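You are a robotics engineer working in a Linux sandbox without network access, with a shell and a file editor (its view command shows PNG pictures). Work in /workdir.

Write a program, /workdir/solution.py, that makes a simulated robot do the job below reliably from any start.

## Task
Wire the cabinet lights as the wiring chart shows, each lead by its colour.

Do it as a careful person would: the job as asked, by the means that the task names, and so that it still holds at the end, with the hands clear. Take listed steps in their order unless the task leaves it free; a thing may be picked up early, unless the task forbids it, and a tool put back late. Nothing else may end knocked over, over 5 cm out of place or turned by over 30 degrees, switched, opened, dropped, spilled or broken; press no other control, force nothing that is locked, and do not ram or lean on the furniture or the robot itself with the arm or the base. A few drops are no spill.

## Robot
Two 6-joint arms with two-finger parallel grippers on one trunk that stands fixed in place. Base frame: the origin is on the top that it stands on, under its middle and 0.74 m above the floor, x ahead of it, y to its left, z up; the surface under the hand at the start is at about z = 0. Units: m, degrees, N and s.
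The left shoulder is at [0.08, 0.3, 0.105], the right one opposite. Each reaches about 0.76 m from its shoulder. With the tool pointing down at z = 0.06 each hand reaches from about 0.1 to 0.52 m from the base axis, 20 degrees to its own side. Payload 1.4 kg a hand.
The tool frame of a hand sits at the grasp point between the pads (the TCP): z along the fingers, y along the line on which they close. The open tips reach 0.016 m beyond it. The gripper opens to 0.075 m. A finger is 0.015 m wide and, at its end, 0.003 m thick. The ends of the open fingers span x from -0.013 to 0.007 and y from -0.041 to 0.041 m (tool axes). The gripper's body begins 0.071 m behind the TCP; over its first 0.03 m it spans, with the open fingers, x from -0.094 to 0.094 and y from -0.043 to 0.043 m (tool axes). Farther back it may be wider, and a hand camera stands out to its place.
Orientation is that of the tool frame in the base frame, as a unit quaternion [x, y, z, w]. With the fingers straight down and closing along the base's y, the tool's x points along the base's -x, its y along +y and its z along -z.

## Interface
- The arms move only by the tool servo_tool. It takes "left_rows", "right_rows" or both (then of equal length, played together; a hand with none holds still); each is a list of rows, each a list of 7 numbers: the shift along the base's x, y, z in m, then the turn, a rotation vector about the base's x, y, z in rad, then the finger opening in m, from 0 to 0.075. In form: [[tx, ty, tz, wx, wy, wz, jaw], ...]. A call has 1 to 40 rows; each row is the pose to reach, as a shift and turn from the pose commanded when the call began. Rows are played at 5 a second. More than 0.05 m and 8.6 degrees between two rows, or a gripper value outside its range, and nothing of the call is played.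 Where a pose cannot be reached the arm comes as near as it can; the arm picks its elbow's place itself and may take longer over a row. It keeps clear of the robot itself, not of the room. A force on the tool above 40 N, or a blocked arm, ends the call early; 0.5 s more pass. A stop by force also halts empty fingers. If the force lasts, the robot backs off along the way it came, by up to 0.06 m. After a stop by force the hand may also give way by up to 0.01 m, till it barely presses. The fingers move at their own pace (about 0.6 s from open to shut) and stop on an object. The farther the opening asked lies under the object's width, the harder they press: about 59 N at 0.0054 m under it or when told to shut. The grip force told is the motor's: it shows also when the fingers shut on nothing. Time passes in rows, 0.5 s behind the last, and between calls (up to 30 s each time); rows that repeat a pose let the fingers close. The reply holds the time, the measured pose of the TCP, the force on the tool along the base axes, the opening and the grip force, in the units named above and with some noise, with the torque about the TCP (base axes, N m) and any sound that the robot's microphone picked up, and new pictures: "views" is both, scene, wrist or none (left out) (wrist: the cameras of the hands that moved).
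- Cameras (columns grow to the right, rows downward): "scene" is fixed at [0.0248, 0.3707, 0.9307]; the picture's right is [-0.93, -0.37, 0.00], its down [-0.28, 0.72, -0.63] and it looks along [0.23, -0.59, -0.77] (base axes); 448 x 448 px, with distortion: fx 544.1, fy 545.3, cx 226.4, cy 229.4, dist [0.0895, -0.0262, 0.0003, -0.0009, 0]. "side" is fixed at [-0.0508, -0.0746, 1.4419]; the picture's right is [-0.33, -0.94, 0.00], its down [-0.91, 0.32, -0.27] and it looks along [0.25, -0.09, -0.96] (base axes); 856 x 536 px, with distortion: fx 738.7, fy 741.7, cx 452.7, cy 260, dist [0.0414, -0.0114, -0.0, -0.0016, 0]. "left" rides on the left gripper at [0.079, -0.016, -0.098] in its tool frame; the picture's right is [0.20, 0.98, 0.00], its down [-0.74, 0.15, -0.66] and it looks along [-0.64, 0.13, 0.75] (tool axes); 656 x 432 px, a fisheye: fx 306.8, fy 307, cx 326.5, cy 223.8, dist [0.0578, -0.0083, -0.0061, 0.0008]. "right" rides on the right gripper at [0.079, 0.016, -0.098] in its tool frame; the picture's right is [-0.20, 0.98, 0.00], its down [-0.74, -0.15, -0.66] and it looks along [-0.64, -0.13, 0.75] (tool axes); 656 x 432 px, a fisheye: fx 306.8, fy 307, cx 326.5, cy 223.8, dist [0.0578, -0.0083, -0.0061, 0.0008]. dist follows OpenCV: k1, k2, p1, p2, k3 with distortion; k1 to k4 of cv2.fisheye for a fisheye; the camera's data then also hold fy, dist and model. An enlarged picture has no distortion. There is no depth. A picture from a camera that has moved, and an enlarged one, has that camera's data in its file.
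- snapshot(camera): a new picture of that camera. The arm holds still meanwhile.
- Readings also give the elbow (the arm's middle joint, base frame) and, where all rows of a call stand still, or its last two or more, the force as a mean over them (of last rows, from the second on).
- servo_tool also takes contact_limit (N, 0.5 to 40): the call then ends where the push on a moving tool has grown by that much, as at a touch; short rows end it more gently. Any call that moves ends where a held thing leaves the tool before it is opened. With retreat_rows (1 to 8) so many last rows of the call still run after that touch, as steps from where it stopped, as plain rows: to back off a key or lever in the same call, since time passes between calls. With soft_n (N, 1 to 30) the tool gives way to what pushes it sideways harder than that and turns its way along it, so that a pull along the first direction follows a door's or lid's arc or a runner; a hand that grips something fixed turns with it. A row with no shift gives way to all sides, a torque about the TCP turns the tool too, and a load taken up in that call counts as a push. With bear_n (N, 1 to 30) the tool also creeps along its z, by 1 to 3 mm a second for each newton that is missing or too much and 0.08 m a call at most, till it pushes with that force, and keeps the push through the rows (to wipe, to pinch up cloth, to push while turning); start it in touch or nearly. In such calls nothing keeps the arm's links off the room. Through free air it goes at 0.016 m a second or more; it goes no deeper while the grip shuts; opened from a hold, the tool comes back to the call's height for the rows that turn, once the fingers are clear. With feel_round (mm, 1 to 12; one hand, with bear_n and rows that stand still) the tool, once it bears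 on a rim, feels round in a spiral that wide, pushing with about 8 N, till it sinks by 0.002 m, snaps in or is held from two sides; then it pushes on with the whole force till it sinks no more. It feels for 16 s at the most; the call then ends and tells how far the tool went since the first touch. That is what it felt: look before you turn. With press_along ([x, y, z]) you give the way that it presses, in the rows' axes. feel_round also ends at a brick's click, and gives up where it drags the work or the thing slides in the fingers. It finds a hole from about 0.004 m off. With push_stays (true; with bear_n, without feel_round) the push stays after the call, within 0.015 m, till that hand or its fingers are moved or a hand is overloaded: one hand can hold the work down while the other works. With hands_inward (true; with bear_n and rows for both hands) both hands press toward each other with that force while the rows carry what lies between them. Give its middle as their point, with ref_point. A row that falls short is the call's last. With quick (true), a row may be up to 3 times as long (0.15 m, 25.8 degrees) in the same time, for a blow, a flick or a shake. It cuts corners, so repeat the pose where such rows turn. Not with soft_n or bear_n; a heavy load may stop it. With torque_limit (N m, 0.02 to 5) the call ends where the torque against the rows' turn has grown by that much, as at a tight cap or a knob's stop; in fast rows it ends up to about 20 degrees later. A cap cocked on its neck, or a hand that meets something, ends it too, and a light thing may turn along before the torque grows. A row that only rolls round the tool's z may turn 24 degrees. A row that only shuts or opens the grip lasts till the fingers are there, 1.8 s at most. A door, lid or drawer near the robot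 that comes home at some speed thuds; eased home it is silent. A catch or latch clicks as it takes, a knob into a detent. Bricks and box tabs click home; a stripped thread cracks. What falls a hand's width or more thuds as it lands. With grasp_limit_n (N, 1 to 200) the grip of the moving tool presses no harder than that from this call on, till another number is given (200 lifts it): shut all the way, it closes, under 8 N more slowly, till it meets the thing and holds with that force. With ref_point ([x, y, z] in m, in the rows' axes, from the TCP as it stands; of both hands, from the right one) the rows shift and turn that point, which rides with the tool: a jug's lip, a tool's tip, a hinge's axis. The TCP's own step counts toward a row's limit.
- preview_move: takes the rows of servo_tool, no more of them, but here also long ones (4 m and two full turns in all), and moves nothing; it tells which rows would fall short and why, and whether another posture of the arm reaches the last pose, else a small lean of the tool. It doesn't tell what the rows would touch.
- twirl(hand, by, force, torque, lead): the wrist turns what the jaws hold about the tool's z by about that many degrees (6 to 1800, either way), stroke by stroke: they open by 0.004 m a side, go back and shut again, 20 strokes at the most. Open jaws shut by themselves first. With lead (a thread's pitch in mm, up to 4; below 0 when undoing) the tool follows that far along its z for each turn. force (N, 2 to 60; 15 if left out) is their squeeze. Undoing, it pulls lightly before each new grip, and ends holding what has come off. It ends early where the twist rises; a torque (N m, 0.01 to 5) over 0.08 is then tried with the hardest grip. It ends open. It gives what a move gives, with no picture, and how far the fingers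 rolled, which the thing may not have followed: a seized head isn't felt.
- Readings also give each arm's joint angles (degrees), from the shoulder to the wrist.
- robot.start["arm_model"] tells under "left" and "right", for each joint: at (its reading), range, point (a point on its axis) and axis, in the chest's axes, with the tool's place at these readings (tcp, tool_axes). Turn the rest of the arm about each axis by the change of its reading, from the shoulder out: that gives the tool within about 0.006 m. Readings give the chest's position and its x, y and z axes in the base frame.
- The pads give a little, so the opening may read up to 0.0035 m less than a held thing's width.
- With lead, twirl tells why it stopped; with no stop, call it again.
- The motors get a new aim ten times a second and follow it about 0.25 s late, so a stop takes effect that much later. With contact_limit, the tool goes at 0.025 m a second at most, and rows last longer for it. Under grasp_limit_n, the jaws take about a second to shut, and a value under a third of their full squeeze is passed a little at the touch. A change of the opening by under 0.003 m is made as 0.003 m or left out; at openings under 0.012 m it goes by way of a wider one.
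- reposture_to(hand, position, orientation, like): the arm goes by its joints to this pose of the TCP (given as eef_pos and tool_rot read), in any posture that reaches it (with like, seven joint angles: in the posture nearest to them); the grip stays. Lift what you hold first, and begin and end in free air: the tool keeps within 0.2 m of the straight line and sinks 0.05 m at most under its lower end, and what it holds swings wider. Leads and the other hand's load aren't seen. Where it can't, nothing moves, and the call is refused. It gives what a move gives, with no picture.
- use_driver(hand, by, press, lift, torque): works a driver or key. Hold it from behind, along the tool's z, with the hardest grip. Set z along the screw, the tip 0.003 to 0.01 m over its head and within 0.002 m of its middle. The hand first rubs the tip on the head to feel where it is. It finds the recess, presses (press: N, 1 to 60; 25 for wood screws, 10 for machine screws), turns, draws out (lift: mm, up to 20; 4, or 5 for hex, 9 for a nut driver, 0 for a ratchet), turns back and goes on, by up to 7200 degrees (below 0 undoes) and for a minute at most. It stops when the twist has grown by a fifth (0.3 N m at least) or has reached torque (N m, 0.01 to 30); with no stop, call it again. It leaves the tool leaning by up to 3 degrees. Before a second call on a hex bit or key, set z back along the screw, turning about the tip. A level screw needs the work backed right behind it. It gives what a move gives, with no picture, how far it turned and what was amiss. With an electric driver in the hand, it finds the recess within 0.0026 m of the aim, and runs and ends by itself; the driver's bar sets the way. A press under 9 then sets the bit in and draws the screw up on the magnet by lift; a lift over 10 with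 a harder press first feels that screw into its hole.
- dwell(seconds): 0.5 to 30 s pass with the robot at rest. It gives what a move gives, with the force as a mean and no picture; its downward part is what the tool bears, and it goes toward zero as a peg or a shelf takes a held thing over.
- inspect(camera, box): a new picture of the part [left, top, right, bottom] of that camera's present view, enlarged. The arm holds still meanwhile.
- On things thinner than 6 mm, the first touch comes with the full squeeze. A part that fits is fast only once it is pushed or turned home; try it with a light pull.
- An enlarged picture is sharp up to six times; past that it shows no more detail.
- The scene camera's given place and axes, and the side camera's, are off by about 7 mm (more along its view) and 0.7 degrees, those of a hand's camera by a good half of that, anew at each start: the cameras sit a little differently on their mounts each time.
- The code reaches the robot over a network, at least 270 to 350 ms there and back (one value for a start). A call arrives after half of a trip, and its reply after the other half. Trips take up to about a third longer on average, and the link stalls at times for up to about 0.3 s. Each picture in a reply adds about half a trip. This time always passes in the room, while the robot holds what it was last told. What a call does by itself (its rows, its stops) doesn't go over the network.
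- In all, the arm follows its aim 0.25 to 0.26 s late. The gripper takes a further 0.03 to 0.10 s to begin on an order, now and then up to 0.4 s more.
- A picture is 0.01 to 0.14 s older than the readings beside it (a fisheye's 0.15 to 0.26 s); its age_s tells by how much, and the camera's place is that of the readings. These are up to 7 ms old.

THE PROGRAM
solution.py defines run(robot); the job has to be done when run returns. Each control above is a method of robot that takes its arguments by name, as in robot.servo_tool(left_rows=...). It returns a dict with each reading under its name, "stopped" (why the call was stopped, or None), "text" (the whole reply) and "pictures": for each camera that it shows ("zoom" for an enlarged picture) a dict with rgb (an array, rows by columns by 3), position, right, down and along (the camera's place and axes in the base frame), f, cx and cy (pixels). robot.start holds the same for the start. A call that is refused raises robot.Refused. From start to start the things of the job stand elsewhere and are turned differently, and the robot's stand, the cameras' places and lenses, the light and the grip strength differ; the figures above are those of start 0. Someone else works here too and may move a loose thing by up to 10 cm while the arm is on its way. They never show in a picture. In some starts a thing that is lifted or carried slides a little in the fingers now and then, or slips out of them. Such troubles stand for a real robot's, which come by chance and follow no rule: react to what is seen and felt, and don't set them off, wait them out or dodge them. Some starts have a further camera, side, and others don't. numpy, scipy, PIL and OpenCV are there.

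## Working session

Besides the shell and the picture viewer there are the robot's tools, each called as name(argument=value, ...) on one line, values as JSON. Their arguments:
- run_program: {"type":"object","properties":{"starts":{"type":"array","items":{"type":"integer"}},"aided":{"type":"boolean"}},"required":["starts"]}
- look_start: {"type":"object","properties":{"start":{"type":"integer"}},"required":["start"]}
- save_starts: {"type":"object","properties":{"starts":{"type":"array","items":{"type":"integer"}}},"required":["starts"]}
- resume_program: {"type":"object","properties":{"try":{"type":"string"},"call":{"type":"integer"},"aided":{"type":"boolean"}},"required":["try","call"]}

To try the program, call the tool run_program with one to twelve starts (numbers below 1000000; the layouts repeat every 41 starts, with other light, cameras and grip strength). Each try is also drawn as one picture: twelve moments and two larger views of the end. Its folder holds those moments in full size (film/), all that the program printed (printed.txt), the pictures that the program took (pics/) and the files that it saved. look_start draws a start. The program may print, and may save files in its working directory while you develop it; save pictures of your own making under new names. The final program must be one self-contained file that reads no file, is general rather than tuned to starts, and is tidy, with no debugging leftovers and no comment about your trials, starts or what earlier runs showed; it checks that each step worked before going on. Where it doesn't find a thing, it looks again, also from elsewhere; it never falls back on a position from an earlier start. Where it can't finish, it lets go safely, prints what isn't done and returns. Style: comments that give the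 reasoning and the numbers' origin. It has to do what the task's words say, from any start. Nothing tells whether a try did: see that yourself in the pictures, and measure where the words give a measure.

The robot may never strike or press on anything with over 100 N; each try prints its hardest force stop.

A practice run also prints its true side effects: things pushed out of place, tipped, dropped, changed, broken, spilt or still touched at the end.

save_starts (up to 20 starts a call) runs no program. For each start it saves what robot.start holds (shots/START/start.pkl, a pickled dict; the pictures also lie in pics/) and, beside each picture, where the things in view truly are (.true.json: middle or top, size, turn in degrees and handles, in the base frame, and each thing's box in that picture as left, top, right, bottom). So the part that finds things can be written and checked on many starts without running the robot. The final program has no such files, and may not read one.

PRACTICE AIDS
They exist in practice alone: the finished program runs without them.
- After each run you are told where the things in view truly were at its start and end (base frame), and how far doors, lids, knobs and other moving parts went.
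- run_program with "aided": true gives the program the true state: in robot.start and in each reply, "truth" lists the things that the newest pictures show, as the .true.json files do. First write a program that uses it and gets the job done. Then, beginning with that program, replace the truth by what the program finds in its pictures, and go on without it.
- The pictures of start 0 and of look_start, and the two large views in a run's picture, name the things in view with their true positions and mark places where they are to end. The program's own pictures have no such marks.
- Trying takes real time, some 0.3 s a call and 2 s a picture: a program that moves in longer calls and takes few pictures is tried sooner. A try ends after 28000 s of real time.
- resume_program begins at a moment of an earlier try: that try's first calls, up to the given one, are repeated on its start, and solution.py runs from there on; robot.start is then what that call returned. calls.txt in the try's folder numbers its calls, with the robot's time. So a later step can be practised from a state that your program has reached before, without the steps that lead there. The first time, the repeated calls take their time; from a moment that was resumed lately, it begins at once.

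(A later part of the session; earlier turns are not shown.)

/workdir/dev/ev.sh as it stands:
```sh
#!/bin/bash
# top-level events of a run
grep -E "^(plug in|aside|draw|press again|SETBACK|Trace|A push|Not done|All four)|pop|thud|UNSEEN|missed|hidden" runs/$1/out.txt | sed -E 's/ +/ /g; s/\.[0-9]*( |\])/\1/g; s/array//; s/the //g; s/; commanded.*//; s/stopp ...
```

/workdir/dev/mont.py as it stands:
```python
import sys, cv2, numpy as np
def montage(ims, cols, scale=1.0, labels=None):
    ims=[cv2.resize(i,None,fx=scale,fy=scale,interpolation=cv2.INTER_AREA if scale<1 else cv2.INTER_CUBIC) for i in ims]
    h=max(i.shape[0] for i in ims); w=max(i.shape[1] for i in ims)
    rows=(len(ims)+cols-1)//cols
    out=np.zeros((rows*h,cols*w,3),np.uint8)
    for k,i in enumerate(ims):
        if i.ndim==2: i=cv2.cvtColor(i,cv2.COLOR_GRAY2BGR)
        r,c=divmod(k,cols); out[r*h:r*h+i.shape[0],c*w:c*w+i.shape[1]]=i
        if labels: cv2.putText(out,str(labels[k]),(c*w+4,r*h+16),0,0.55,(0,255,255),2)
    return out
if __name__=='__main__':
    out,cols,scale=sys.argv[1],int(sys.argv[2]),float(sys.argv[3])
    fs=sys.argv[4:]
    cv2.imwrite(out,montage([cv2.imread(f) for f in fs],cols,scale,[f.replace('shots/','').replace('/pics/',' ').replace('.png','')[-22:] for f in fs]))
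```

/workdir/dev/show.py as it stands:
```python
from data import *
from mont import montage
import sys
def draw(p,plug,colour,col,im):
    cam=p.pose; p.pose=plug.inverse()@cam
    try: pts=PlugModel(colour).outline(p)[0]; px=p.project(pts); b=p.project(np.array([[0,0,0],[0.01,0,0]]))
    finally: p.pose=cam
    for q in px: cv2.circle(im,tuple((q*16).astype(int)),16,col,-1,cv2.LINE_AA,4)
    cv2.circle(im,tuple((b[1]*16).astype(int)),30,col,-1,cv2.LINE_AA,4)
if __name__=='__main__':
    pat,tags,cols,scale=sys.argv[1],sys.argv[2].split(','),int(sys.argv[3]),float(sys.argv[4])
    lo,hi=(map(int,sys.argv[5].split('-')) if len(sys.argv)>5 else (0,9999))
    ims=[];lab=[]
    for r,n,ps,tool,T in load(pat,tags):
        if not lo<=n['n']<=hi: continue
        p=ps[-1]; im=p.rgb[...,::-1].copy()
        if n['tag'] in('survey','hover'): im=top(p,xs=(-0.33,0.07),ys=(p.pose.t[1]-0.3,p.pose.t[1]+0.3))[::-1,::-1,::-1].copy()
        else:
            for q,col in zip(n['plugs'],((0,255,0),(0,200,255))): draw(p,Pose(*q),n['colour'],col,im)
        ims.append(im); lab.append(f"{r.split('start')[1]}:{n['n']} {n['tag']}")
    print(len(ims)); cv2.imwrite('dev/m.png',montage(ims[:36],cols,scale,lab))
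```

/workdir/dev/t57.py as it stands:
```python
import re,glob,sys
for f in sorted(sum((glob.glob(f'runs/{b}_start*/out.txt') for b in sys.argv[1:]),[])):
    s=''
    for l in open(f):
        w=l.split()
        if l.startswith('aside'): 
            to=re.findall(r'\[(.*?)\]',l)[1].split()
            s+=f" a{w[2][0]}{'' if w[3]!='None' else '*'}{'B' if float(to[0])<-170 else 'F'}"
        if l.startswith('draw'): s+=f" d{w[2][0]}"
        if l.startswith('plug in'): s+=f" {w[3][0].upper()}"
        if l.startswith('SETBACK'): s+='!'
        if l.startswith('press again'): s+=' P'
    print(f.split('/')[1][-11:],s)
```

```bash
cd /workdir && python dev/t57.py 031; for d in runs/031_*; do echo -n "$(basename $d) snaps $(grep -c 'heard.*snap' $d/out.txt) pops $(grep -c 'heard.*pop' $d/out.txt) thuds $(grep -c thud $d/out.txt) | "; tail -1 $d/out.txt; done; for r in 82 85 87; do echo == $r; bash dev/ev.sh 031_start$r 130; done
```

```text
031_start82  abF G ag*F ag*F! ag*F! ag*F! ag*F G arB W W R ar*F R B B
031_start83  arF W W abF abB G abF G B ab*F B R R
031_start85  agF arF W W abB G arF! G arB ab*F B B R R
031_start87  agB arF W W R R! ar*F R abF abB abF dg dg ag*F ag*F G G! ag*F! ag*F G B B
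031_start88  abB G G arB W W B B R R
031_start89  agB arB W W abB G G B db B R R
031_start90  abF abB G G arF W W B B R R
031_start93  abB G G arF W W B B R R
031_start94  abF abB G G B ab*F B arB W dr dw dw W R dr R
031_start82 snaps 8 pops 0 thuds 0 | All four leads are wired as the chart shows.
031_start83 snaps 8 pops 0 thuds 0 | All four leads are wired as the chart shows.
031_start85 snaps 8 pops 0 thuds 0 | All four leads are wired as the chart shows.
031_start87 snaps 8 pops 0 thuds 1 | All four leads are wired as the chart shows.
031_start88 snaps 8 pops 0 thuds 0 | All four leads are wired as the chart shows.
031_start89 snaps 8 pops 0 thuds 0 | All four leads are wired as the chart shows.
031_start90 snaps 8 pops 0 thuds 0 | All four leads are wired as the chart shows.
031_start93 snaps 8 pops 0 thuds 0 | All four leads are wired as the chart shows.
031_start94 snaps 8 pops 0 thuds 0 | All four leads are wired as the chart shows.
== 82
aside 35 black grey [-123 258] hold 2 0 right -0 to 0 [-97 205] -0 False
plug in 50 grey [-88 123] SPOT IN right 30 0 False
 missed 85 [4 4 4] [ 1 -1 -0] 4.956813492557492
aside 122 grey None [-63 81 ] hold 18 0 right -0 to 0 [-37 161] -0 False
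aside 135 grey None [-37 173 ] hold 14 0 right -0 to 0 [-38 187] -25 False
 missed 142 [ 4 3 -5] [ 0 -1 -0] 15.604166110369372
SETBACK 143 right arm did not get there.
aside 156 grey None [-41 205] hold 10 0 right -0 to 0 [-37 245] -0 False
SETBACK 168 fingers did not shut on what they should.
 missed 170 [-7 0 4 ] [ 0 1 -0] 3.0626785662227105
aside 182 grey None [-41 221 ] hold 18 0 right -0 to 0 [-37 261] -0 False
SETBACK 191 fingers did not shut on what they should.
aside 204 grey None [-39 223] hold 2 0 right -0 to 0 [-37 263] -0 False
plug in 220 grey [-36 267] DRIVER A right 22 0 False
aside 259 red white [-159 46] hold 2 0 right -0 to 0 [-187 20] -0 False
plug in 274 white [-208 -167] DIMMER OUT right 22 0 False
plug in 313 white [-161 -239] LONG BAR IN right 22 0 False
plug in 354 red [-187 7] SHORT BAR IN right 22 0 True
aside 399 red None [-173 -6 ] hold 20 0 right 180 to 12 [ -68 -134] 25 False
plug in 417 red [ -69 -140] LONG BAR LINK right 22 0 False
plug in 459 black [-187 256] DRIVER B right 22 0 False
plug in 496 black [-155 -92] DIMMER IN right 22 0 False
All four leads are wired as chart shows.
== 85
aside 41 grey white [-36 68] hold 2 0 left -0 to 0 [-67 88] -0 False
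aside 59 red white [-151 -80 ] hold 2 0 right -0 to 0 [-127 -120] -0 False
plug in 75 white [ -86 -211] DIMMER OUT right 22 0 True
plug in 112 white [-143 -234] LONG BAR IN right 22 0 False
aside 147 black grey [-139 266] hold 2 0 left -0 to 0 [-187 244] -0 False
plug in 163 grey [-96 149] SPOT IN left 22 0 False
aside 200 red grey [-132 261] hold 6 0 left -0 to 0 [-127 140] -0 False
SETBACK 208 left arm was  14 (left hand): held thing left tool
plug in 217 grey [-39 96] DRIVER A left 22 0 False
 UNSEEN 222 left 0 3.0
aside 255 red black [-122 189] hold 2 0 left -0 to 0 [-187 80] -0 False
aside 269 black None [-175 228] hold 6 0 left -0 to 0 [-127 145] -0 False
plug in 284 black [-131 148 ] DIMMER IN left 22 0 False
plug in 319 black [-161 257] DRIVER B left 22 0 True
plug in 356 red [-136 -103] SHORT BAR IN right 22 0 False
plug in 398 red [-184 -66] LONG BAR LINK right 22 0 False
All four leads are wired as chart shows.
== 87
aside 35 grey white [-52 24] hold 2 0 right -0 to 0 [-187 24] -0 False
aside 53 red white [-19 -38] hold 2 0 right -0 to 0 [ -37 -180] -0 False
plug in 70 white [ -60 -284] DIMMER OUT right 22 0 False
plug in 137 white [-101 -222] LONG BAR IN right 22 0 False
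plug in 170 red [ -45 -194] SHORT BAR IN right 22 0 False
plug in 208 red [ -85 -276] LONG BAR LINK right 16 0 True
SETBACK 210 red plug no longer lies there.
aside 220 red None [ -71 -293] hold 6 0 right -0 to 0 [ -37 -213] -0 True
plug in 235 red [ -39 -217] LONG BAR LINK right 22 0 False
aside 282 black grey [-91 279] hold 2 0 left -0 to 0 [-67 225] -0 False
aside 300 black grey [-152 359] hold 2 0 left -0 to 0 [-187 384] -0 False
aside 319 black grey [-70 234] hold 2 0 left -0 to 0 [-37 185] -0 False
draw 335 grey [-153 35] crossed 17 hold 22 0 right to [-190 -188] 0.0
 missed 347 [-3 -7 2] [-1 0 -1 ] 2.6720778431774774
draw 352 grey [-113 -35 ] crossed 6 hold 9 0 right to [-194 -159] 0.0
aside 366 grey None [-175 -77] hold 2 0 right -0 to 0 [-127 82] -0 False
 text 376 heard: thud
aside 384 grey None [-120 55] hold 6 0 left -0 to 0 [-67 155] -0 False
plug in 405 grey [-70 139] SPOT IN left 22 0 False
plug in 447 grey [-153 45] DRIVER A left 22 0 True
SETBACK 452 grey plug is not between fingers.
aside 462 grey None [-150 44] hold 10 0 left -0 to 0 [-67 144] -0 True
SETBACK 464 grey lead no longer lies there.
aside 474 grey None [-151 44] hold 10 0 left -0 to 0 [-37 224] -0 True
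plug in 489 grey [-37 216] DRIVER A left 22 0 False
plug in 525 black [-34 191] DIMMER IN left 22 0 False
plug in 562 black [-191 351] DRIVER B left 22 0 False
All four leads are wired as chart shows.
```

View /workdir/runs/031_start87/film.png

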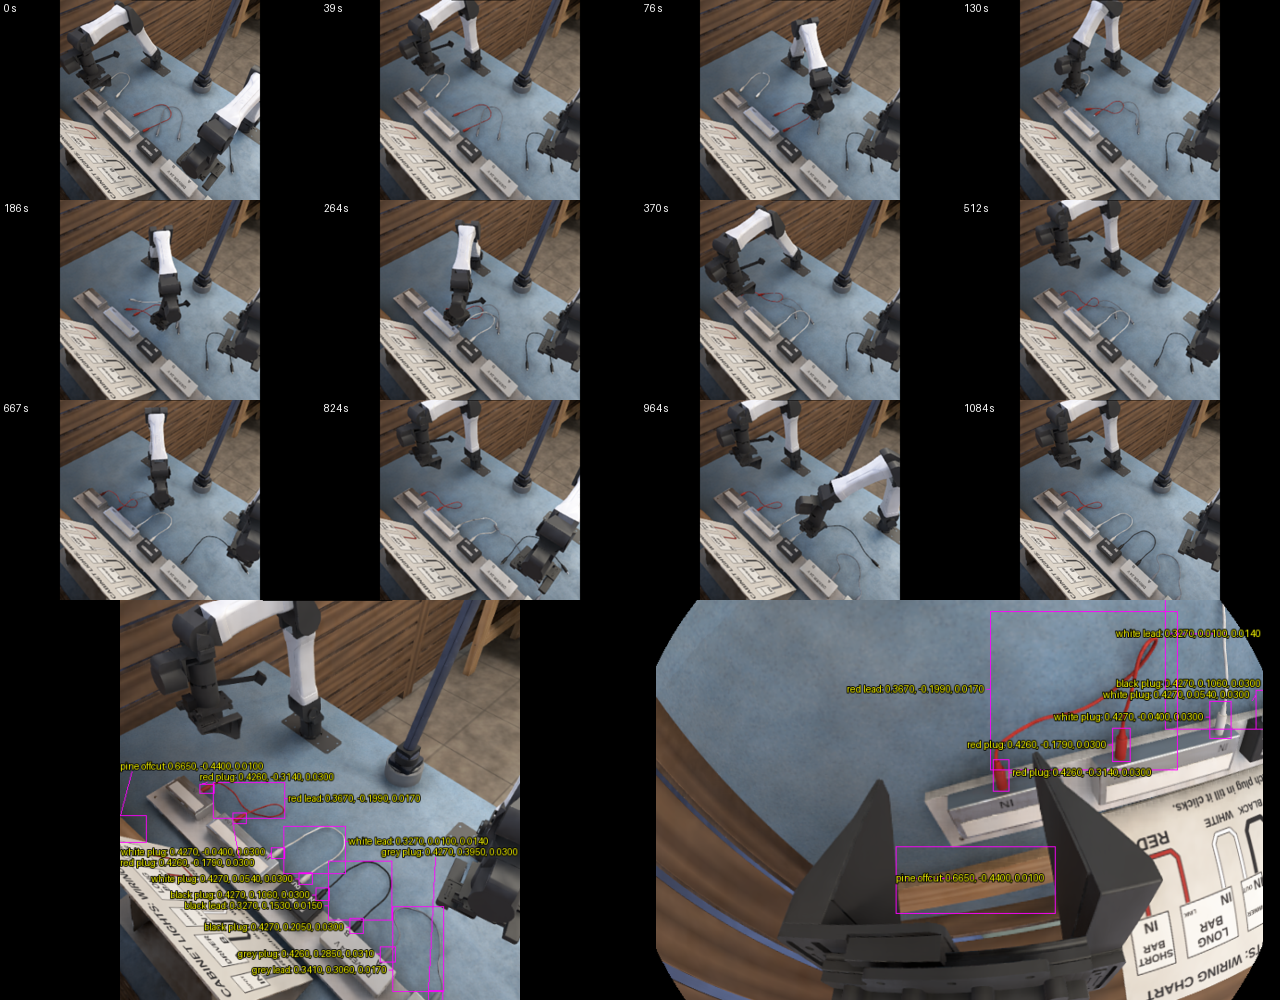

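```bash
cd /workdir && awk '/^plug in 50/,/^plug in 220/' runs/031_start82/out.txt | grep -v -E "glide|push|  check|hover|  low" | cut -c1-150 | head -70; python dev/t32.py 5 270 031_start82:88-222:survey,pinch
```

```text
plug in 50 grey [-88.  123.6] SPOT IN right 30.0 0.028 False
  shut 0.0112
  squeezed 0.0107
  held 61 0.96 [ 0.1 -0.2  0.7] [0.1 0.  0.2] [-0.  -1.3 -0.5]
  mouth 67 [ 1.5 -0.3  0.1]
  load 70 [ 1.2 -2.8 -2.1] [-3.7  2.  -0.3]
  relax 71 False [-11.2  -2.6  -3.4] T(-23 -14 -4.5; -91 91)
  held 73 1.0 [-0.4 -0.1  0.6] [-0.4  0.   0.2] [-0.  -1.1 -0.2]
  mouth 80 [ 2.6 -0.8 -0.9]
  load 83 [ 1.7 -0.7  0.6] [-4.5  2.8  0.2]
  relax 84 False [-10.4  -0.1  -3.5] T(-22 -13 -5.5; -91 90)
  missed 85 [4.2 4.4 4.2] [ 1.  -1.2 -0.6] 4.956813492557492
  held 87 0.96 [-0.3  0.   0.1] [-0.3  0.   0.1] [-0.   0.1 -0.1]
  held 99 0.96 [-0.2  0.   0. ] [-0.2  0.   0.1] [-0.   0.1 -0. ]
  mouth 105 [-1.1 -0.9 -2. ]
  load 108 [ 4.8 -1.   2.5] [-4.   2.9 -0.1]
  text 109 heard: snap
  relax 110 True [10.5 -0.4  2. ] T(-2 -11 0.5; -91 89)
  costs [('black', 2, False, 13.0), ('grey', 0, False, 1.3), ('red', 1, True, 13.2), ('white', 2, False, 12.8)]
plugs 121 grey [(0.97, -64.0, 81.0, -60)]
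  clutter [0.32, 0.33]
aside 122 grey None [-63.5  81. ] hold 18 0.028 right -0.0 to 0 [-37. 161.] -0.0 False
  pinch 124 0.59 [1.]
  shut 0.0034
  costs [('black', 2, False, 12.0), ('grey', 0, False, 1.3), ('red', 1, False, 11.0), ('white', 2, False, 10.8)]
plugs 134 grey [(0.96, -38.0, 173.0, -9)]
  clutter [0.35, 0.32]
aside 135 grey None [-37.8 173. ] hold 14 0.028 right -0.0 to 0 [-38.2 187.5] -25.0 False
  pinch 137 0.61 [1.]
  shut 0.0023
  missed 142 [ 4.7  3.6 -5.9] [ 0.4 -1.  -0.1] 15.604166110369372
SETBACK 143 Setback: the right arm did not get there.
  costs [('black', 2, False, 13.0), ('grey', 0, False, 2.5), ('red', 1, True, 13.2), ('white', 2, False, 12.8)]
plugs 151 grey [(0.93, -41.0, 205.0, 0)]
  clutter [0.26, 0.23]
aside 156 grey None [-41. 205.] hold 10 0.028 right -0.0 to 0 [-37. 245.] -0.0 False
  pinch 158 0.43 [1.]
  eased 0.0044 0.3
  eased 0.0044 1.0
  eased 0.0044 1.4
  eased 0.0044 2.1
  shut 0.0044
SETBACK 168 Setback: the fingers did not shut on what they should.
  missed 170 [-7.4  0.9  4. ] [ 0.5  1.8 -0.1] 3.0626785662227105
  costs [('black', 1, False, 12.0), ('grey', 0, False, 3.7), ('red', 1, True, 13.2), ('white', 2, False, 12.8)]
plugs 177 grey [(0.94, -42.0, 221.0, 9)]
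  clutter [0.16, 0.13]
aside 182 grey None [-41.5 221. ] hold 18 0.021 right -0.0 to 0 [-37. 261.] -0.0 False
  pinch 184 0.94 [1.]
  eased 0.0138 0.5
  eased 0.0138 3.1
  shut 0.0138
SETBACK 191 Setback: the fingers did not shut on what they should.
  costs [('black', 1, True, 14.2), ('grey', 0, False, 4.9), ('red', 1, True, 13.2), ('white', 2, False, 12.8)]
plugs 199 grey [(0.93, -39.0, 223.0, 6)]
  clutter [0.19, 0.17]
aside 204 grey None [-39. 223.] hold 2 0.021 right -0.0 to 0 [-37. 263.] -0.0 False
  pinch 206 1.0 [1.]
  shut 0.0117
  costs [('black', 1, False, 12.0), ('grey', 0, False, 4.9), ('red', 1, True, 13.2), ('white', 2, False, 12.8)]
plugs 217 grey [(0.97, -37.0, 268.0, 15)]
  clutter [0.0, 0.0]
plug in 220 grey [-36.8 267.7] DRIVER A right 22.0 0.028 False
11
```

View /workdir/dev/m.png

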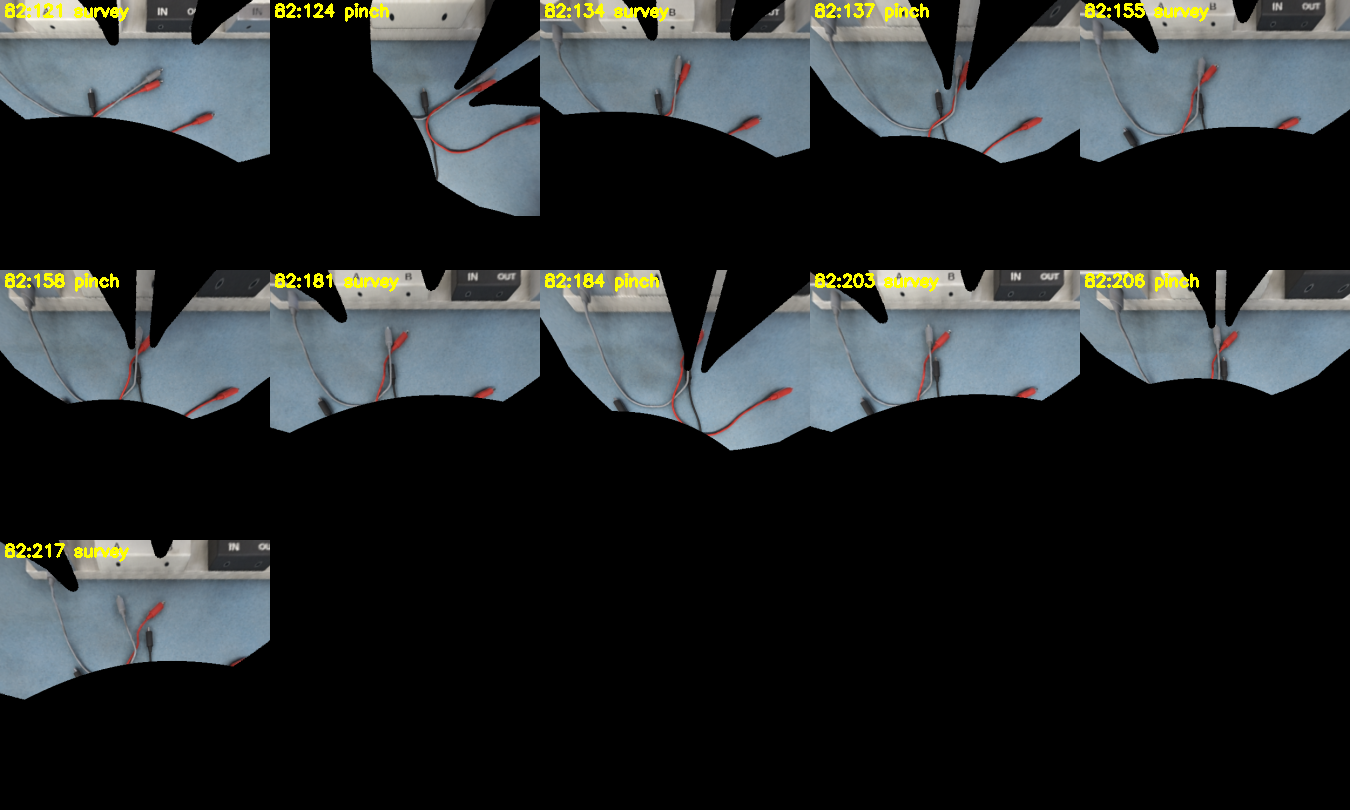

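```bash
cd /workdir && awk '/^aside 200/,/^plug in 217/' runs/031_start85/out.txt | grep -v -E "glide|push|hover|  low" | cut -c1-170 | head -20; echo; awk '/^aside 366/,/^aside 384/' runs/031_start87/out.txt | grep -v -E "glide|push|hover|  low" | cut -c1-170 | head -20; echo; awk '/^plug in 70/,/^plug in 137/' runs/031_start87/out.txt | grep -v -E "glide|hover|  low" | cut -c1-130 | head -40; python dev/t32.py 5 270 031_start85:196-218:survey,pinch,check,wide 031_start87:360-390:survey,pinch 031_start87:440-490:survey,pinch,low,hover
```

```text
aside 200 red grey [-132.6  261.1] hold 6 0.028 left -0.0 to 0 [-127.  140.] -0.0 False
  pinch 202 1.0 [1.]
  shut 0.011
  text 208 stopped in row 14 (left hand): the held thing left the tool; the commanded pose is now the measured one
SETBACK 208 Setback: the left arm was stopped in row 14 (left hand): the held thing left the tool; the commanded pose is now the measured one.
  check 214 SPOT IN 0.65 [ 0.6 -0.2  0.4] [-0.   1.   1.1] T(2 -7 0.5; -89 90)
  check 214 DRIVER A 0.04 [-1.7  0.  -0.1] [ 0.  -0.2 -0. ] 
  costs [('black', 1, False, 11.0), ('grey', 0, False, 2.5), ('red', 0, True, 12.2)]
plugs 214 grey [(0.93, -39.0, 97.0, -66)]
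  clutter [0.04, 0.04]
plug in 217 grey [-39.   96.7] DRIVER A left 22.0 0.028 False

aside 366 grey None [-175.3  -77.3] hold 2 0.028 right -0.0 to 0 [-127.    82.7] -0.0 False
  pinch 368 1.0 [1.]
  shut 0.0119
  text 376 heard: thud
  costs [('black', 1, False, 11.0), ('grey', 0, False, 7.7)]
plugs 380 grey [(0.92, -121.0, 55.0, 48), (0.84, -152.0, -54.0, 96)]
  clutter [0.12, 0.13]
aside 384 grey None [-120.9   55.4] hold 6 0.028 left -0.0 to 0 [-67.  155.4] -0.0 False

plug in 70 white [ -60. -284.] DIMMER OUT right 22.0 0.028 False
  shut 0.0115
  squeezed 0.0108
  held 83 1.0 [ 0.7 -0.1  0.5] [ 0.7 -0.   0.2] [-0.  -0.8 -0.1]
  mouth 89 [1.3 0.7 0.3]
  push 90 5 0.0 [ 3.4 -5.8 -3.4] [-1.1 -0.2 -0.5] T(-28 15 -5.5; -91 89)
  push 91 11 0.0 [ 5.6 -9.3 -2.2] [-1.7  0.  -0.7] T(-26 13 -3.5; -91 89)
  load 92 [ 1.7 -6.4 -3. ] [-4.1  2.7 -0.8]
  relax 93 False [-9.5 -0.4 -2.2] 
  held 95 1.0 [-0.2  0.1 -0.1] [-0.2  0.1  0.1] [-0.   0.4  0. ]
  held 107 1.0 [-0.1  0.   0. ] [-0.1  0.1  0.1] [-0.   0.2 -0. ]
  mouth 118 [1.4 0.9 1.7]
  push 119 5 0.0 [ 4.4 -0.9  1.6] [-0.1 -0.3 -0. ] T(-27 19 0.5; -90 89)
  push 120 11 0.0 [ 9.3 -2.7  1. ] [-0.4 -0.4 -0.5] T(-24 19 0.5; -90 89)
  load 121 [ 5.3  0.3 -0.1] [-3.9  3.  -0.2]
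  text 122 heard: snap
  push 122 19 0.0 [17.6 -5.7  1.7] [ 0.4 -1.2 -1. ] T(-18 20 0.5; -90 90)
  relax 123 True [10.7  0.7  1.2] T(-18 20 0.5; -90 89)
  check 130 DIMMER OUT 0.8 [0.4 0.3 1.2] [ 0.   1.7 -0.5] T(-18 20 0.5; -90 89)
  costs [('black', 1, False, 11.0), ('grey', 2, False, 10.8), ('red', 1, False, 11.0), ('white', 0, False, 1.3)]
plugs 134 white [(1.0, -102.0, -222.0, -57)]
  clutter [0.0, 0.0]
plug in 137 white [-101.5 -222.3] LONG BAR IN right 22.0 0.028 False
18
```

View /workdir/dev/m.png

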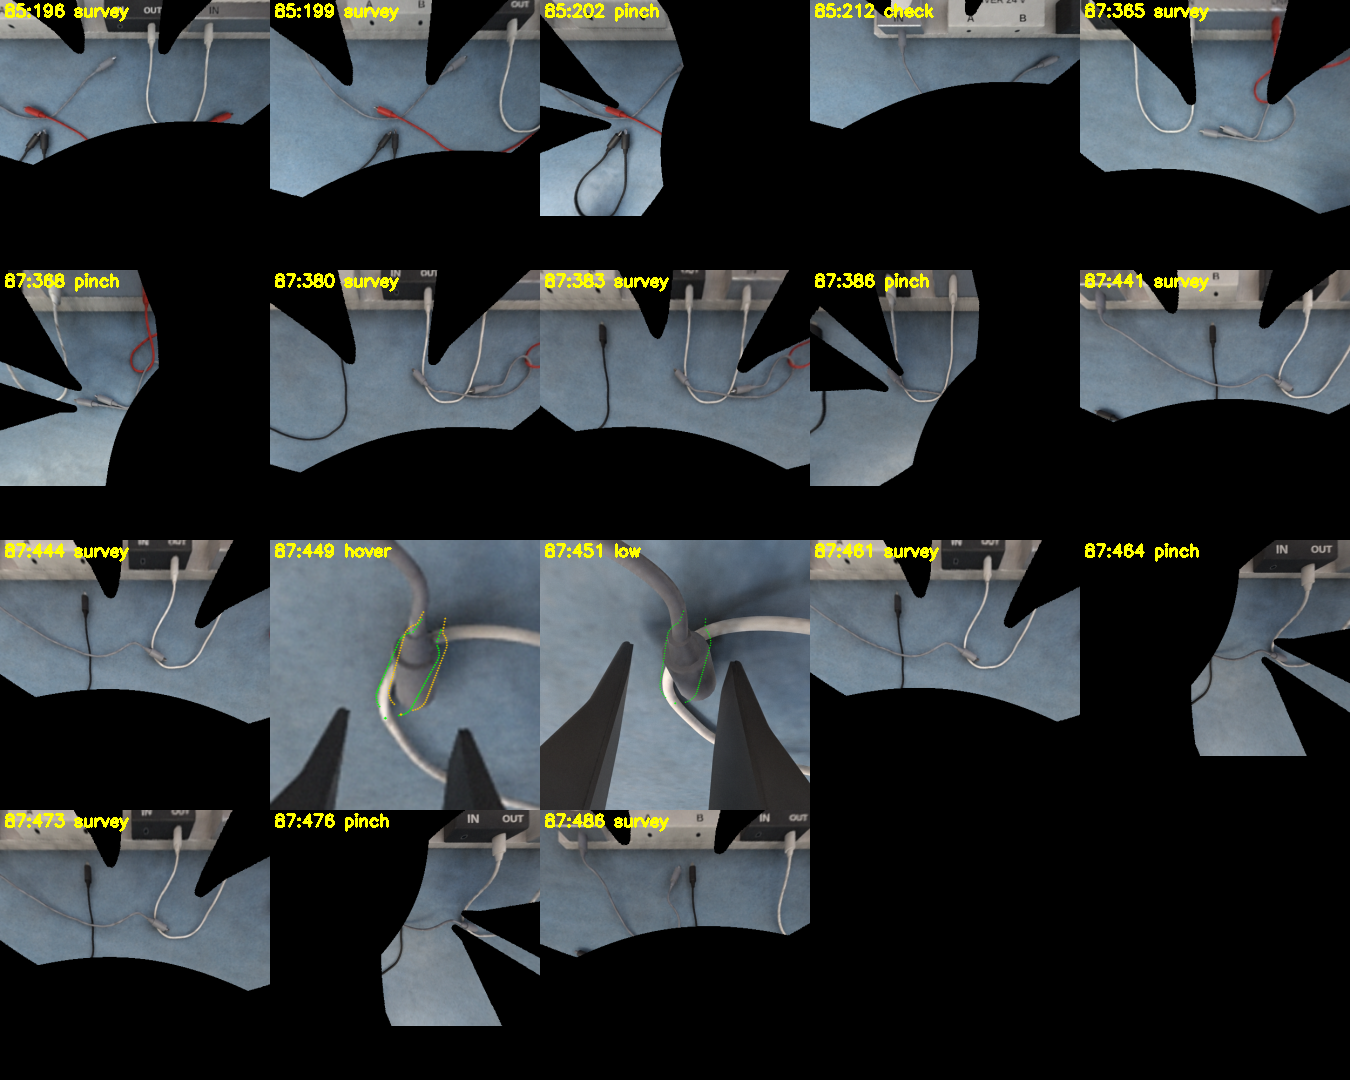

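run_program(starts=[95,96,97,98,99,107,109,116,122], aided=true)

```text
start 95: the program ran to its end; ended at 636 s after 405 calls; force stops 0; side effects: none; picture: runs/032_start95/film.png
truly, at the start (base frame, m): grey lead middle [0.289, 0.132, 0.002]; grey plug middle [0.366, 0.214, 0.006], turned -70.0 degrees; grey plug middle [0.401, 0.121, 0.006], turned -70.0 degrees; black lead middle [0.266, 0.392, 0.002]; black plug middle [0.379, 0.383, 0.006], turned -121.0 degrees; black plug middle [0.328, 0.297, 0.006], turned -121.0 degrees; white lead middle [0.286, -0.242, 0.002]; white plug middle [0.388, -0.193, 0.006], turned -91.0 degrees; white plug middle [0.386, -0.293, 0.006], turned -91.0 degrees; red lead middle [0.218, -0.042, 0.002]; red plug middle [0.327, -0.011, 0.006], turned -101.0 degrees; red plug middle [0.308, -0.11, 0.006], turned -101.0 degrees; pine offcut middle [0.665, -0.44, 0.01], turned -87.0 degrees; pine offcut middle [0.66, 0.48, 0.01], turned -92.0 degrees; wiring chart middle [0.649, 0.007, 0.133], turned -89.0 degrees
truly, at the end (base frame, m): grey lead middle [0.327, 0.34, 0.015]; grey plug middle [0.427, 0.395, 0.03], turned -91.0 degrees; grey plug middle [0.427, 0.285, 0.03], turned -89.0 degrees; black lead middle [0.327, 0.153, 0.015]; black plug middle [0.427, 0.205, 0.03], turned -90.0 degrees; black plug middle [0.427, 0.106, 0.03], turned -89.0 degrees; white lead middle [0.327, 0.01, 0.015]; white plug middle [0.427, 0.054, 0.03], turned -91.0 degrees; white plug middle [0.427, -0.04, 0.03], turned -91.0 degrees; red lead middle [0.328, -0.249, 0.015]; red plug middle [0.425, -0.18, 0.031], turned -91.0 degrees; red plug middle [0.427, -0.315, 0.03], turned -90.0 degrees; pine offcut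 middle [0.665, -0.44, 0.01], turned -87.0 degrees; pine offcut middle [0.66, 0.48, 0.01], turned -92.0 degrees
done 8 calls 405 setbacks 0
real 1473 cpu 46 MB 329

start 96: the program ran to its end; ended at 637 s after 407 calls; force stops 0; side effects: none; picture: runs/032_start96/film.png
truly, at the start (base frame, m): grey lead middle [0.313, -0.116, 0.003]; grey plug middle [0.416, -0.069, 0.006], turned -93.0 degrees; grey plug middle [0.411, -0.17, 0.006], turned -93.0 degrees; black lead middle [0.307, -0.063, 0.002]; black plug middle [0.403, -0.006, 0.006], turned -86.0 degrees; black plug middle [0.411, -0.105, 0.006], turned -86.0 degrees; white lead middle [0.287, -0.522, 0.002]; white plug middle [0.4, -0.528, 0.006], turned -120.0 degrees; white plug middle [0.351, -0.615, 0.006], turned -120.0 degrees; red lead middle [0.226, -0.424, 0.002]; red plug middle [0.275, -0.323, 0.006], turned -52.0 degrees; red plug middle [0.337, -0.402, 0.006], turned -52.0 degrees; wiring chart middle [0.656, -0.267, 0.133], turned -92.0 degrees; pine offcut middle [0.66, 0.18, 0.01], turned -92.0 degrees
truly, at the end (base frame, m): grey lead middle [0.327, 0.04, 0.014]; grey plug middle [0.427, 0.095, 0.029], turned -90.0 degrees; grey plug middle [0.427, -0.015, 0.03], turned -91.0 degrees; black lead middle [0.327, -0.145, 0.013]; black plug middle [0.426, -0.095, 0.029], turned -91.0 degrees; black plug middle [0.427, -0.194, 0.03], turned -91.0 degrees; white lead middle [0.327, -0.293, 0.015]; white plug middle [0.427, -0.246, 0.03], turned -90.0 degrees; white plug middle [0.427, -0.34, 0.03], turned -89.0 degrees; red lead middle [0.329, -0.55, 0.015]; red plug middle [0.427, -0.48, 0.03], turned -90.0 degrees; red plug middle [0.427, -0.615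, 0.03], turned -90.0 degrees; wiring chart middle [0.656, -0.267, 0.133], turned -92.0 degrees; pine offcut middle [0.66, 0.18, 0.01], turned -92.0 degrees
done 8 calls 407 setbacks 0
real 1476 cpu 48 MB 372

start 97: the program ran to its end; ended at 703 s after 411 calls; force stops 0; side effects: none; picture: runs/032_start97/film.png
truly, at the start (base frame, m): grey lead middle [0.233, -0.251, 0.002]; grey plug middle [0.326, -0.187, 0.006], turned -82.0 degrees; grey plug middle [0.34, -0.286, 0.006], turned -82.0 degrees; black lead middle [0.296, 0.113, 0.002]; black plug middle [0.406, 0.088, 0.006], turned -129.0 degrees; black plug middle [0.344, 0.011, 0.006], turned -129.0 degrees; white lead middle [0.266, -0.533, 0.002]; white plug middle [0.378, -0.544, 0.006], turned -122.0 degrees; white plug middle [0.325, -0.629, 0.006], turned -122.0 degrees; red lead middle [0.276, -0.34, 0.002]; red plug middle [0.397, -0.329, 0.006], turned -124.0 degrees; red plug middle [0.342, -0.412, 0.006], turned -124.0 degrees; wiring chart middle [0.672, -0.3, 0.133], turned -92.0 degrees; pine offcut middle [0.66, 0.18, 0.01], turned -92.0 degrees
truly, at the end (base frame, m): grey lead middle [0.327, 0.041, 0.013]; grey plug middle [0.426, 0.095, 0.029], turned -90.0 degrees; grey plug middle [0.427, -0.015, 0.03], turned -90.0 degrees; black lead middle [0.327, -0.145, 0.015]; black plug middle [0.427, -0.095, 0.03], turned -91.0 degrees; black plug middle [0.427, -0.194, 0.03], turned -90.0 degrees; white lead middle [0.327, -0.292, 0.015]; white plug middle [0.427, -0.246, 0.03], turned -90.0 degrees; white plug middle [0.427, -0.34, 0.031], turned -89.0 degrees; red lead middle [0.333, -0.57, 0.015]; red plug middle [0.427, -0.48, 0.03], turned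 -89.0 degrees; red plug middle [0.427, -0.615, 0.03], turned -90.0 degrees; wiring chart middle [0.672, -0.3, 0.133], turned -92.0 degrees; pine offcut middle [0.66, 0.18, 0.01], turned -92.0 degrees
done 8 calls 411 setbacks 0
real 1651 cpu 48 MB 347

start 98: the program ran to its end; ended at 671 s after 412 calls; force stops 0; side effects: none; picture: runs/032_start98/film.png
truly, at the start (base frame, m): grey lead middle [0.234, 0.074, 0.004]; grey plug middle [0.334, 0.122, 0.006], turned -95.0 degrees; grey plug middle [0.335, 0.023, 0.006], turned -91.0 degrees; black lead middle [0.169, 0.212, 0.002]; black plug middle [0.247, 0.293, 0.006], turned -70.0 degrees; black plug middle [0.281, 0.199, 0.006], turned -70.0 degrees; white lead middle [0.267, -0.296, 0.002]; white plug middle [0.369, -0.248, 0.006], turned -91.0 degrees; white plug middle [0.368, -0.348, 0.006], turned -91.0 degrees; red lead middle [0.289, 0.063, 0.002]; red plug middle [0.401, 0.064, 0.006], turned -116.0 degrees; red plug middle [0.358, -0.027, 0.006], turned -112.0 degrees; pine offcut middle [0.665, -0.44, 0.01], turned -87.0 degrees; pine offcut middle [0.66, 0.48, 0.01], turned -92.0 degrees; wiring chart middle [0.665, 0.025, 0.133], turned -89.0 degrees
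truly, at the end (base frame, m): grey lead middle [0.327, 0.341, 0.015]; grey plug middle [0.427, 0.395, 0.03], turned -90.0 degrees; grey plug middle [0.427, 0.285, 0.03], turned -89.0 degrees; black lead middle [0.327, 0.153, 0.015]; black plug middle [0.427, 0.205, 0.03], turned -89.0 degrees; black plug middle [0.427, 0.106, 0.03], turned -89.0 degrees; white lead middle [0.327, 0.009, 0.016]; white plug middle [0.427, 0.054, 0.031], turned -91.0 degrees; white plug middle [0.427, -0.04, 0.031], turned -91.0 degrees; red lead middle [0.394, -0.289, 0.016]; red plug middle [0.427, -0.18, 0.03], turned -90.0 degrees; red plug middle [0.427, -0.315, 0.031], turned -90.0 degrees; pine offcut middle [0.665, -0.44, 0.01], turned -87.0 degrees; pine offcut middle [0.66, 0.48, 0.01], turned -92.0 degrees
done 8 calls 412 setbacks 0
real 1689 cpu 68 MB 348

start 99: the program ran to its end; ended at 634 s after 413 calls; force stops 0; side effects: none; picture: runs/032_start99/film.png
truly, at the start (base frame, m): grey lead middle [0.286, 0.171, 0.002]; grey plug middle [0.382, 0.23, 0.006], turned -85.0 degrees; grey plug middle [0.392, 0.131, 0.006], turned -85.0 degrees; black lead middle [0.262, 0.3, 0.002]; black plug middle [0.35, 0.37, 0.006], turned -78.0 degrees; black plug middle [0.371, 0.272, 0.006], turned -78.0 degrees; white lead middle [0.17, -0.232, 0.002]; white plug middle [0.281, -0.212, 0.006], turned -106.0 degrees; white plug middle [0.253, -0.308, 0.006], turned -106.0 degrees; red lead middle [0.267, -0.032, 0.002]; red plug middle [0.379, -0.041, 0.006], turned -121.0 degrees; red plug middle [0.327, -0.127, 0.006], turned -121.0 degrees; pine offcut middle [0.665, -0.44, 0.01], turned -87.0 degrees; pine offcut middle [0.66, 0.48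, 0.01], turned -92.0 degrees; wiring chart middle [0.678, 0.039, 0.133], turned -90.0 degrees
truly, at the end (base frame, m): grey lead middle [0.327, 0.341, 0.015]; grey plug middle [0.427, 0.395, 0.03], turned -91.0 degrees; grey plug middle [0.427, 0.285, 0.03], turned -89.0 degrees; black lead middle [0.327, 0.153, 0.016]; black plug middle [0.427, 0.205, 0.031], turned -89.0 degrees; black plug middle [0.427, 0.106, 0.03], turned -89.0 degrees; white lead middle [0.327, 0.006, 0.016]; white plug middle [0.427, 0.054, 0.03], turned -91.0 degrees; white plug middle [0.426, -0.04, 0.031], turned -89.0 degrees; red lead middle [0.329, -0.248, 0.014]; red plug middle [0.427, -0.18, 0.03], turned -91.0 degrees; red plug middle [0.427, -0.315, 0.03], turned -90.0 degrees; pine offcut middle [0.665, -0.44, 0.01], turned -87.0 degrees; pine offcut middle [0.66, 0.48, 0.01], turned -92.0 degrees
done 8 calls 413 setbacks 0
real 1461 cpu 46 MB 350

start 107: the program ran to its end; ended at 736 s after 455 calls; force stops 0; side effects: none; picture: runs/032_start107/film.png
truly, at the start (base frame, m): grey lead middle [0.261, 0.166, 0.002]; grey plug middle [0.371, 0.193, 0.006], turned -103.0 degrees; grey plug middle [0.349, 0.095, 0.006], turned -103.0 degrees; black lead middle [0.17, 0.172, 0.003]; black plug middle [0.255, 0.245, 0.006], turned -76.0 degrees; black plug middle [0.28, 0.148, 0.006], turned -75.0 degrees; white lead middle [0.305, -0.287, 0.002]; white plug middle [0.4, -0.226, 0.006], turned -84.0 degrees; white plug middle [0.411, -0.325, 0.006], turned -84.0 degrees; red lead middle [0.27, 0.029, 0.002]; red plug middle [0.382, 0.018, 0.006], turned -122.0 degrees; red plug middle [0.329, -0.067, 0.006], turned -122.0 degrees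; pine offcut middle [0.665, -0.44, 0.01], turned -87.0 degrees; pine offcut middle [0.66, 0.48, 0.01], turned -92.0 degrees; wiring chart middle [0.677, 0.014, 0.133], turned -89.0 degrees
truly, at the end (base frame, m): grey lead middle [0.328, 0.336, 0.014]; grey plug middle [0.427, 0.395, 0.03], turned -90.0 degrees; grey plug middle [0.427, 0.285, 0.03], turned -89.0 degrees; black lead middle [0.34, 0.143, 0.027]; black plug middle [0.427, 0.106, 0.03], turned -89.0 degrees; black plug middle [0.427, 0.205, 0.031], turned -93.0 degrees; white lead middle [0.327, 0.009, 0.016]; white plug middle [0.427, 0.054, 0.031], turned -91.0 degrees; white plug middle [0.427, -0.04, 0.03], turned -90.0 degrees; red lead middle [0.329, -0.248, 0.014]; red plug middle [0.427, -0.18, 0.03], turned -90.0 degrees; red plug middle [0.427, -0.315, 0.03], turned -90.0 degrees; pine offcut middle [0.665, -0.44, 0.01], turned -87.0 degrees; pine offcut middle [0.66, 0.48, 0.01], turned -92.0 degrees
done 8 calls 455 setbacks 0
real 1810 cpu 46 MB 333

start 109: the program ran to its end; ended at 830 s after 472 calls; force stops 0; side effects: none; picture: runs/032_start109/film.png
truly, at the start (base frame, m): grey lead middle [0.289, -0.128, 0.002]; grey plug middle [0.401, -0.124, 0.006], turned -114.0 degrees; grey plug middle [0.36, -0.215, 0.006], turned -114.0 degrees; black lead middle [0.271, 0.013, 0.002]; black plug middle [0.382, 0.035, 0.006], turned -105.0 degrees; black plug middle [0.355, -0.061, 0.006], turned -105.0 degrees; white lead middle [0.271, -0.576, 0.002]; white plug middle [0.365, -0.514, 0.006], turned -83.0 degrees; white plug middle [0.377, -0.613, 0.006], turned -83.0 degrees; red lead middle [0.227, -0.341, 0.002]; red plug middle [0.334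, -0.307, 0.006], turned -99.0 degrees; red plug middle [0.319, -0.406, 0.006], turned -99.0 degrees; wiring chart middle [0.661, -0.3, 0.133], turned -96.0 degrees; pine offcut middle [0.66, 0.18, 0.01], turned -92.0 degrees
truly, at the end (base frame, m): grey lead middle [0.327, 0.04, 0.014]; grey plug middle [0.427, 0.095, 0.03], turned -90.0 degrees; grey plug middle [0.427, -0.015, 0.03], turned -90.0 degrees; black lead middle [0.328, -0.143, 0.014]; black plug middle [0.426, -0.095, 0.031], turned -92.0 degrees; black plug middle [0.427, -0.194, 0.03], turned -90.0 degrees; white lead middle [0.327, -0.293, 0.015]; white plug middle [0.427, -0.246, 0.03], turned -90.0 degrees; white plug middle [0.427, -0.34, 0.03], turned -90.0 degrees; red lead middle [0.329, -0.552, 0.014]; red plug middle [0.427, -0.48, 0.03], turned -90.0 degrees; red plug middle [0.427, -0.615, 0.03], turned -90.0 degrees; wiring chart middle [0.661, -0.3, 0.133], turned -96.0 degrees; pine offcut middle [0.66, 0.18, 0.01], turned -92.0 degrees
done 8 calls 472 setbacks 1
real 1942 cpu 53 MB 332

start 116: the program ran to its end; ended at 696 s after 422 calls; force stops 0; side effects: none; picture: runs/032_start116/film.png
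truly, at the start (base frame, m): grey lead middle [0.203, -0.247, 0.002]; grey plug middle [0.257, -0.147, 0.006], turned -55.0 degrees; grey plug middle [0.315, -0.228, 0.006], turned -55.0 degrees; black lead middle [0.23, 0.037, 0.002]; black plug middle [0.32, 0.105, 0.006], turned -79.0 degrees; black plug middle [0.339, 0.007, 0.006], turned -79.0 degrees; white lead middle [0.231, -0.529, 0.002]; white plug middle [0.339, -0.498, 0.006], turned -100.0 degrees; white plug middle [0.322, -0.597, 0.006], turned -100.0 degrees; red lead middle [0.169, -0.357, 0.002]; red plug middle [0.275, -0.317, 0.006], turned -90.0 degrees; red plug middle [0.264, -0.416, 0.006], turned -97.0 degrees; pine offcut middle [0.61, 0.18, 0.01], turned -92.0 degrees
truly, at the end (base frame, m): grey lead middle [0.277, 0.041, 0.015]; grey plug middle [0.377, 0.095, 0.03], turned -90.0 degrees; grey plug middle [0.377, -0.015, 0.03], turned -90.0 degrees; black lead middle [0.277, -0.145, 0.016]; black plug middle [0.377, -0.095, 0.031], turned -91.0 degrees; black plug middle [0.377, -0.194, 0.03], turned -90.0 degrees; white lead middle [0.277, -0.294, 0.016]; white plug middle [0.377, -0.246, 0.031], turned -90.0 degrees; white plug middle [0.377, -0.34, 0.031], turned -89.0 degrees; red lead middle [0.283, -0.535, 0.014]; red plug middle [0.377, -0.48, 0.03], turned -89.0 degrees; red plug middle [0.377, -0.615, 0.03], turned -89.0 degrees; wiring chart middle [0.618, -0.272, 0.133], turned -94.0 degrees; pine offcut middle [0.61, 0.18, 0.01], turned -92.0 degrees
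done 8 calls 422 setbacks 0
real 1596 cpu 49 MB 368

start 122: the program ran to its end; ended at 752 s after 441 calls; force stops 0; side effects: none; picture: runs/032_start122/film.png
truly, at the start (base frame, m): grey lead middle [0.218, -0.055, 0.002]; grey plug middle [0.329, -0.012, 0.006], turned -93.0 degrees; grey plug middle [0.307, -0.111, 0.006], turned -89.0 degrees; black lead middle [0.162, -0.047, 0.003]; black plug middle [0.235, 0.037, 0.006], turned -67.0 degrees; black plug middle [0.275, -0.054, 0.006], turned -68.0 degrees; white lead middle [0.153, -0.493, 0.002]; white plug middle [0.226, -0.408, 0.006], turned -67.0 degrees; white plug middle [0.265, -0.5, 0.006], turned -67.0 degrees; red lead middle [0.251, -0.294, 0.002]; red plug middle [0.331, -0.216, 0.006], turned -72.0 degrees; red plug middle [0.362, -0.311, 0.006], turned -72.0 degrees; wiring chart middle [0.627, -0.241, 0.133], turned -90.0 degrees; pine offcut middle [0.61, 0.23, 0.01], turned -92.0 degrees
truly, at the end (base frame, m): grey lead middle [0.277, 0.088, 0.015]; grey plug middle [0.377, 0.145, 0.03], turned -89.0 degrees; grey plug middle [0.377, 0.035, 0.03], turned -90.0 degrees; black lead middle [0.277, -0.093, 0.015]; black plug middle [0.376, -0.045, 0.03], turned -91.0 degrees; black plug middle [0.377, -0.144, 0.031], turned -92.0 degrees; white lead middle [0.277, -0.241, 0.015]; white plug middle [0.377, -0.196, 0.03], turned -90.0 degrees; white plug middle [0.377, -0.29, 0.031], turned -91.0 degrees; red lead middle [0.279, -0.502, 0.014]; red plug middle [0.377, -0.43, 0.03], turned -90.0 degrees; red plug middle [0.377, -0.565, 0.03], turned -89.0 degrees; wiring chart middle [0.627, -0.241, 0.133], turned -90.0 degrees; pine offcut middle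 [0.61, 0.23, 0.01], turned -92.0 degrees
done 8 calls 441 setbacks 0
real 1771 cpu 50 MB 374
```

```bash
cd /workdir; python dev/t57.py 032; for d in runs/032_*; do echo -n "$(basename $d) snaps $(grep -c 'heard.*snap' $d/out.txt) pops $(grep -c 'heard.*pop' $d/out.txt) thuds $(grep -c thud $d/out.txt) | "; tail -1 $d/out.txt; done; awk '/^plug in .* LONG BAR LINK/,0' runs/032_start95/out.txt | grep -v -E "glide|hover|  low" | cut -c1-150 | head -40
```

```text
32_start107  arF arF W W G db G R R B db B
32_start109  abB G! G G arB W W B ab*F db B R ar*F R
32_start116  abF abB G G arB W W B B R R
32_start122  arF arB W W abB G G db R R B B
032_start95  abF abB G G arB W W B B R R
032_start96  arB W W abF G G B B R ar*F R
032_start97  abF abB G G arF W W B B R R
032_start98  G ag*F G B B arF arF W W R R
032_start99  arF W W abF abB G G B B R R
032_start107 snaps 8 pops 0 thuds 0 | All four leads are wired as the chart shows.
032_start109 snaps 8 pops 0 thuds 0 | All four leads are wired as the chart shows.
032_start116 snaps 8 pops 0 thuds 0 | All four leads are wired as the chart shows.
032_start122 snaps 8 pops 0 thuds 0 | All four leads are wired as the chart shows.
032_start95 snaps 8 pops 0 thuds 0 | All four leads are wired as the chart shows.
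032_start96 snaps 8 pops 0 thuds 0 | All four leads are wired as the chart shows.
032_start97 snaps 8 pops 0 thuds 0 | All four leads are wired as the chart shows.
032_start98 snaps 8 pops 0 thuds 0 | All four leads are wired as the chart shows.
032_start99 snaps 8 pops 0 thuds 0 | All four leads are wired as the chart shows.
plug in 351 red [-190.3  -73.3] LONG BAR LINK right 22.0 0.028 False
  shut 0.0119
  squeezed 0.011
  held 364 0.8 [-0.8 -0.1  0.2] [-0.8 -0.2  0.2] [-0.  -0.1  0.2]
  mouth 370 [ 0.9 -0.4  0.1]
  push 371 5 0.0 [ 4.7 -0.8  0.4] [-0.4 -0.2 -0.2] T(-9 12 1.5; -91 88)
  push 372 11 0.0 [ 8.  -1.7  0.4] [-0.5 -0.6 -0.3] T(-7 12 1.5; -91 88)
  load 373 [ 5.7 -0.1  0.2] [-2.1  1.5 -0.9]
  push 374 19 0.0 [11.8 -3.1  0.8] [-0.3 -0.7 -0.3] T(-5 12 1.5; -91 88)
  text 375 heard: snap
  push 375 24 0.0 [15.8 -3.7  1.1] [-0.3 -0.5 -0.2] T(-2 12 1.5; -90 88)
  relax 376 True [10.6  1.8  0.6] T(-2 12 1.5; -91 88)
  check 382 LONG BAR LINK 0.78 [ 0.7  0.3 -0.2] [-0.  -0.5 -0.6] T(-2 12 1.5; -91 88)
  check 388 SPOT IN 0.5 [0.7 0.1 0.2] [-0.   0.5 -0.7] T(-17 12 0.5; -91 90)
  check 388 DRIVER A 0.62 [0.6 0.1 0.3] [0.  1.3 0.4] T(-14 13 0.5; -89 90)
  check 393 DRIVER B 0.74 [ 1.7  1.2 -0.4] [-0.  -0.7 -0.6] T(-11 13 0.5; -90 89)
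  check 393 DIMMER IN 0.61 [ 1.9  0.3 -0.4] [-0.  -1.5  1.3] T(-8 13 0.5; -89 90)
  check 399 DIMMER OUT 0.77 [ 0.6 -0.1  0.5] [-0.  -0.  -1.1] T(-7 12 0.5; -91 90)
  check 399 LONG BAR IN 0.93 [0.7 0.3 0.5] [-0.   0.5 -1.1] T(-4 12 0.5; -91 89)
  check 404 LONG BAR LINK 0.82 [ 0.4  0.5 -0.5] [-0.  -1.3 -1.7] T(-2 12 1.5; -91 88)
  check 404 SHORT BAR IN 0.85 [ 1.3  0.  -0.6] [ 0.  -1.1  0.9] T(4 12 0.5; -90 89)
All four leads are wired as the chart shows.
```

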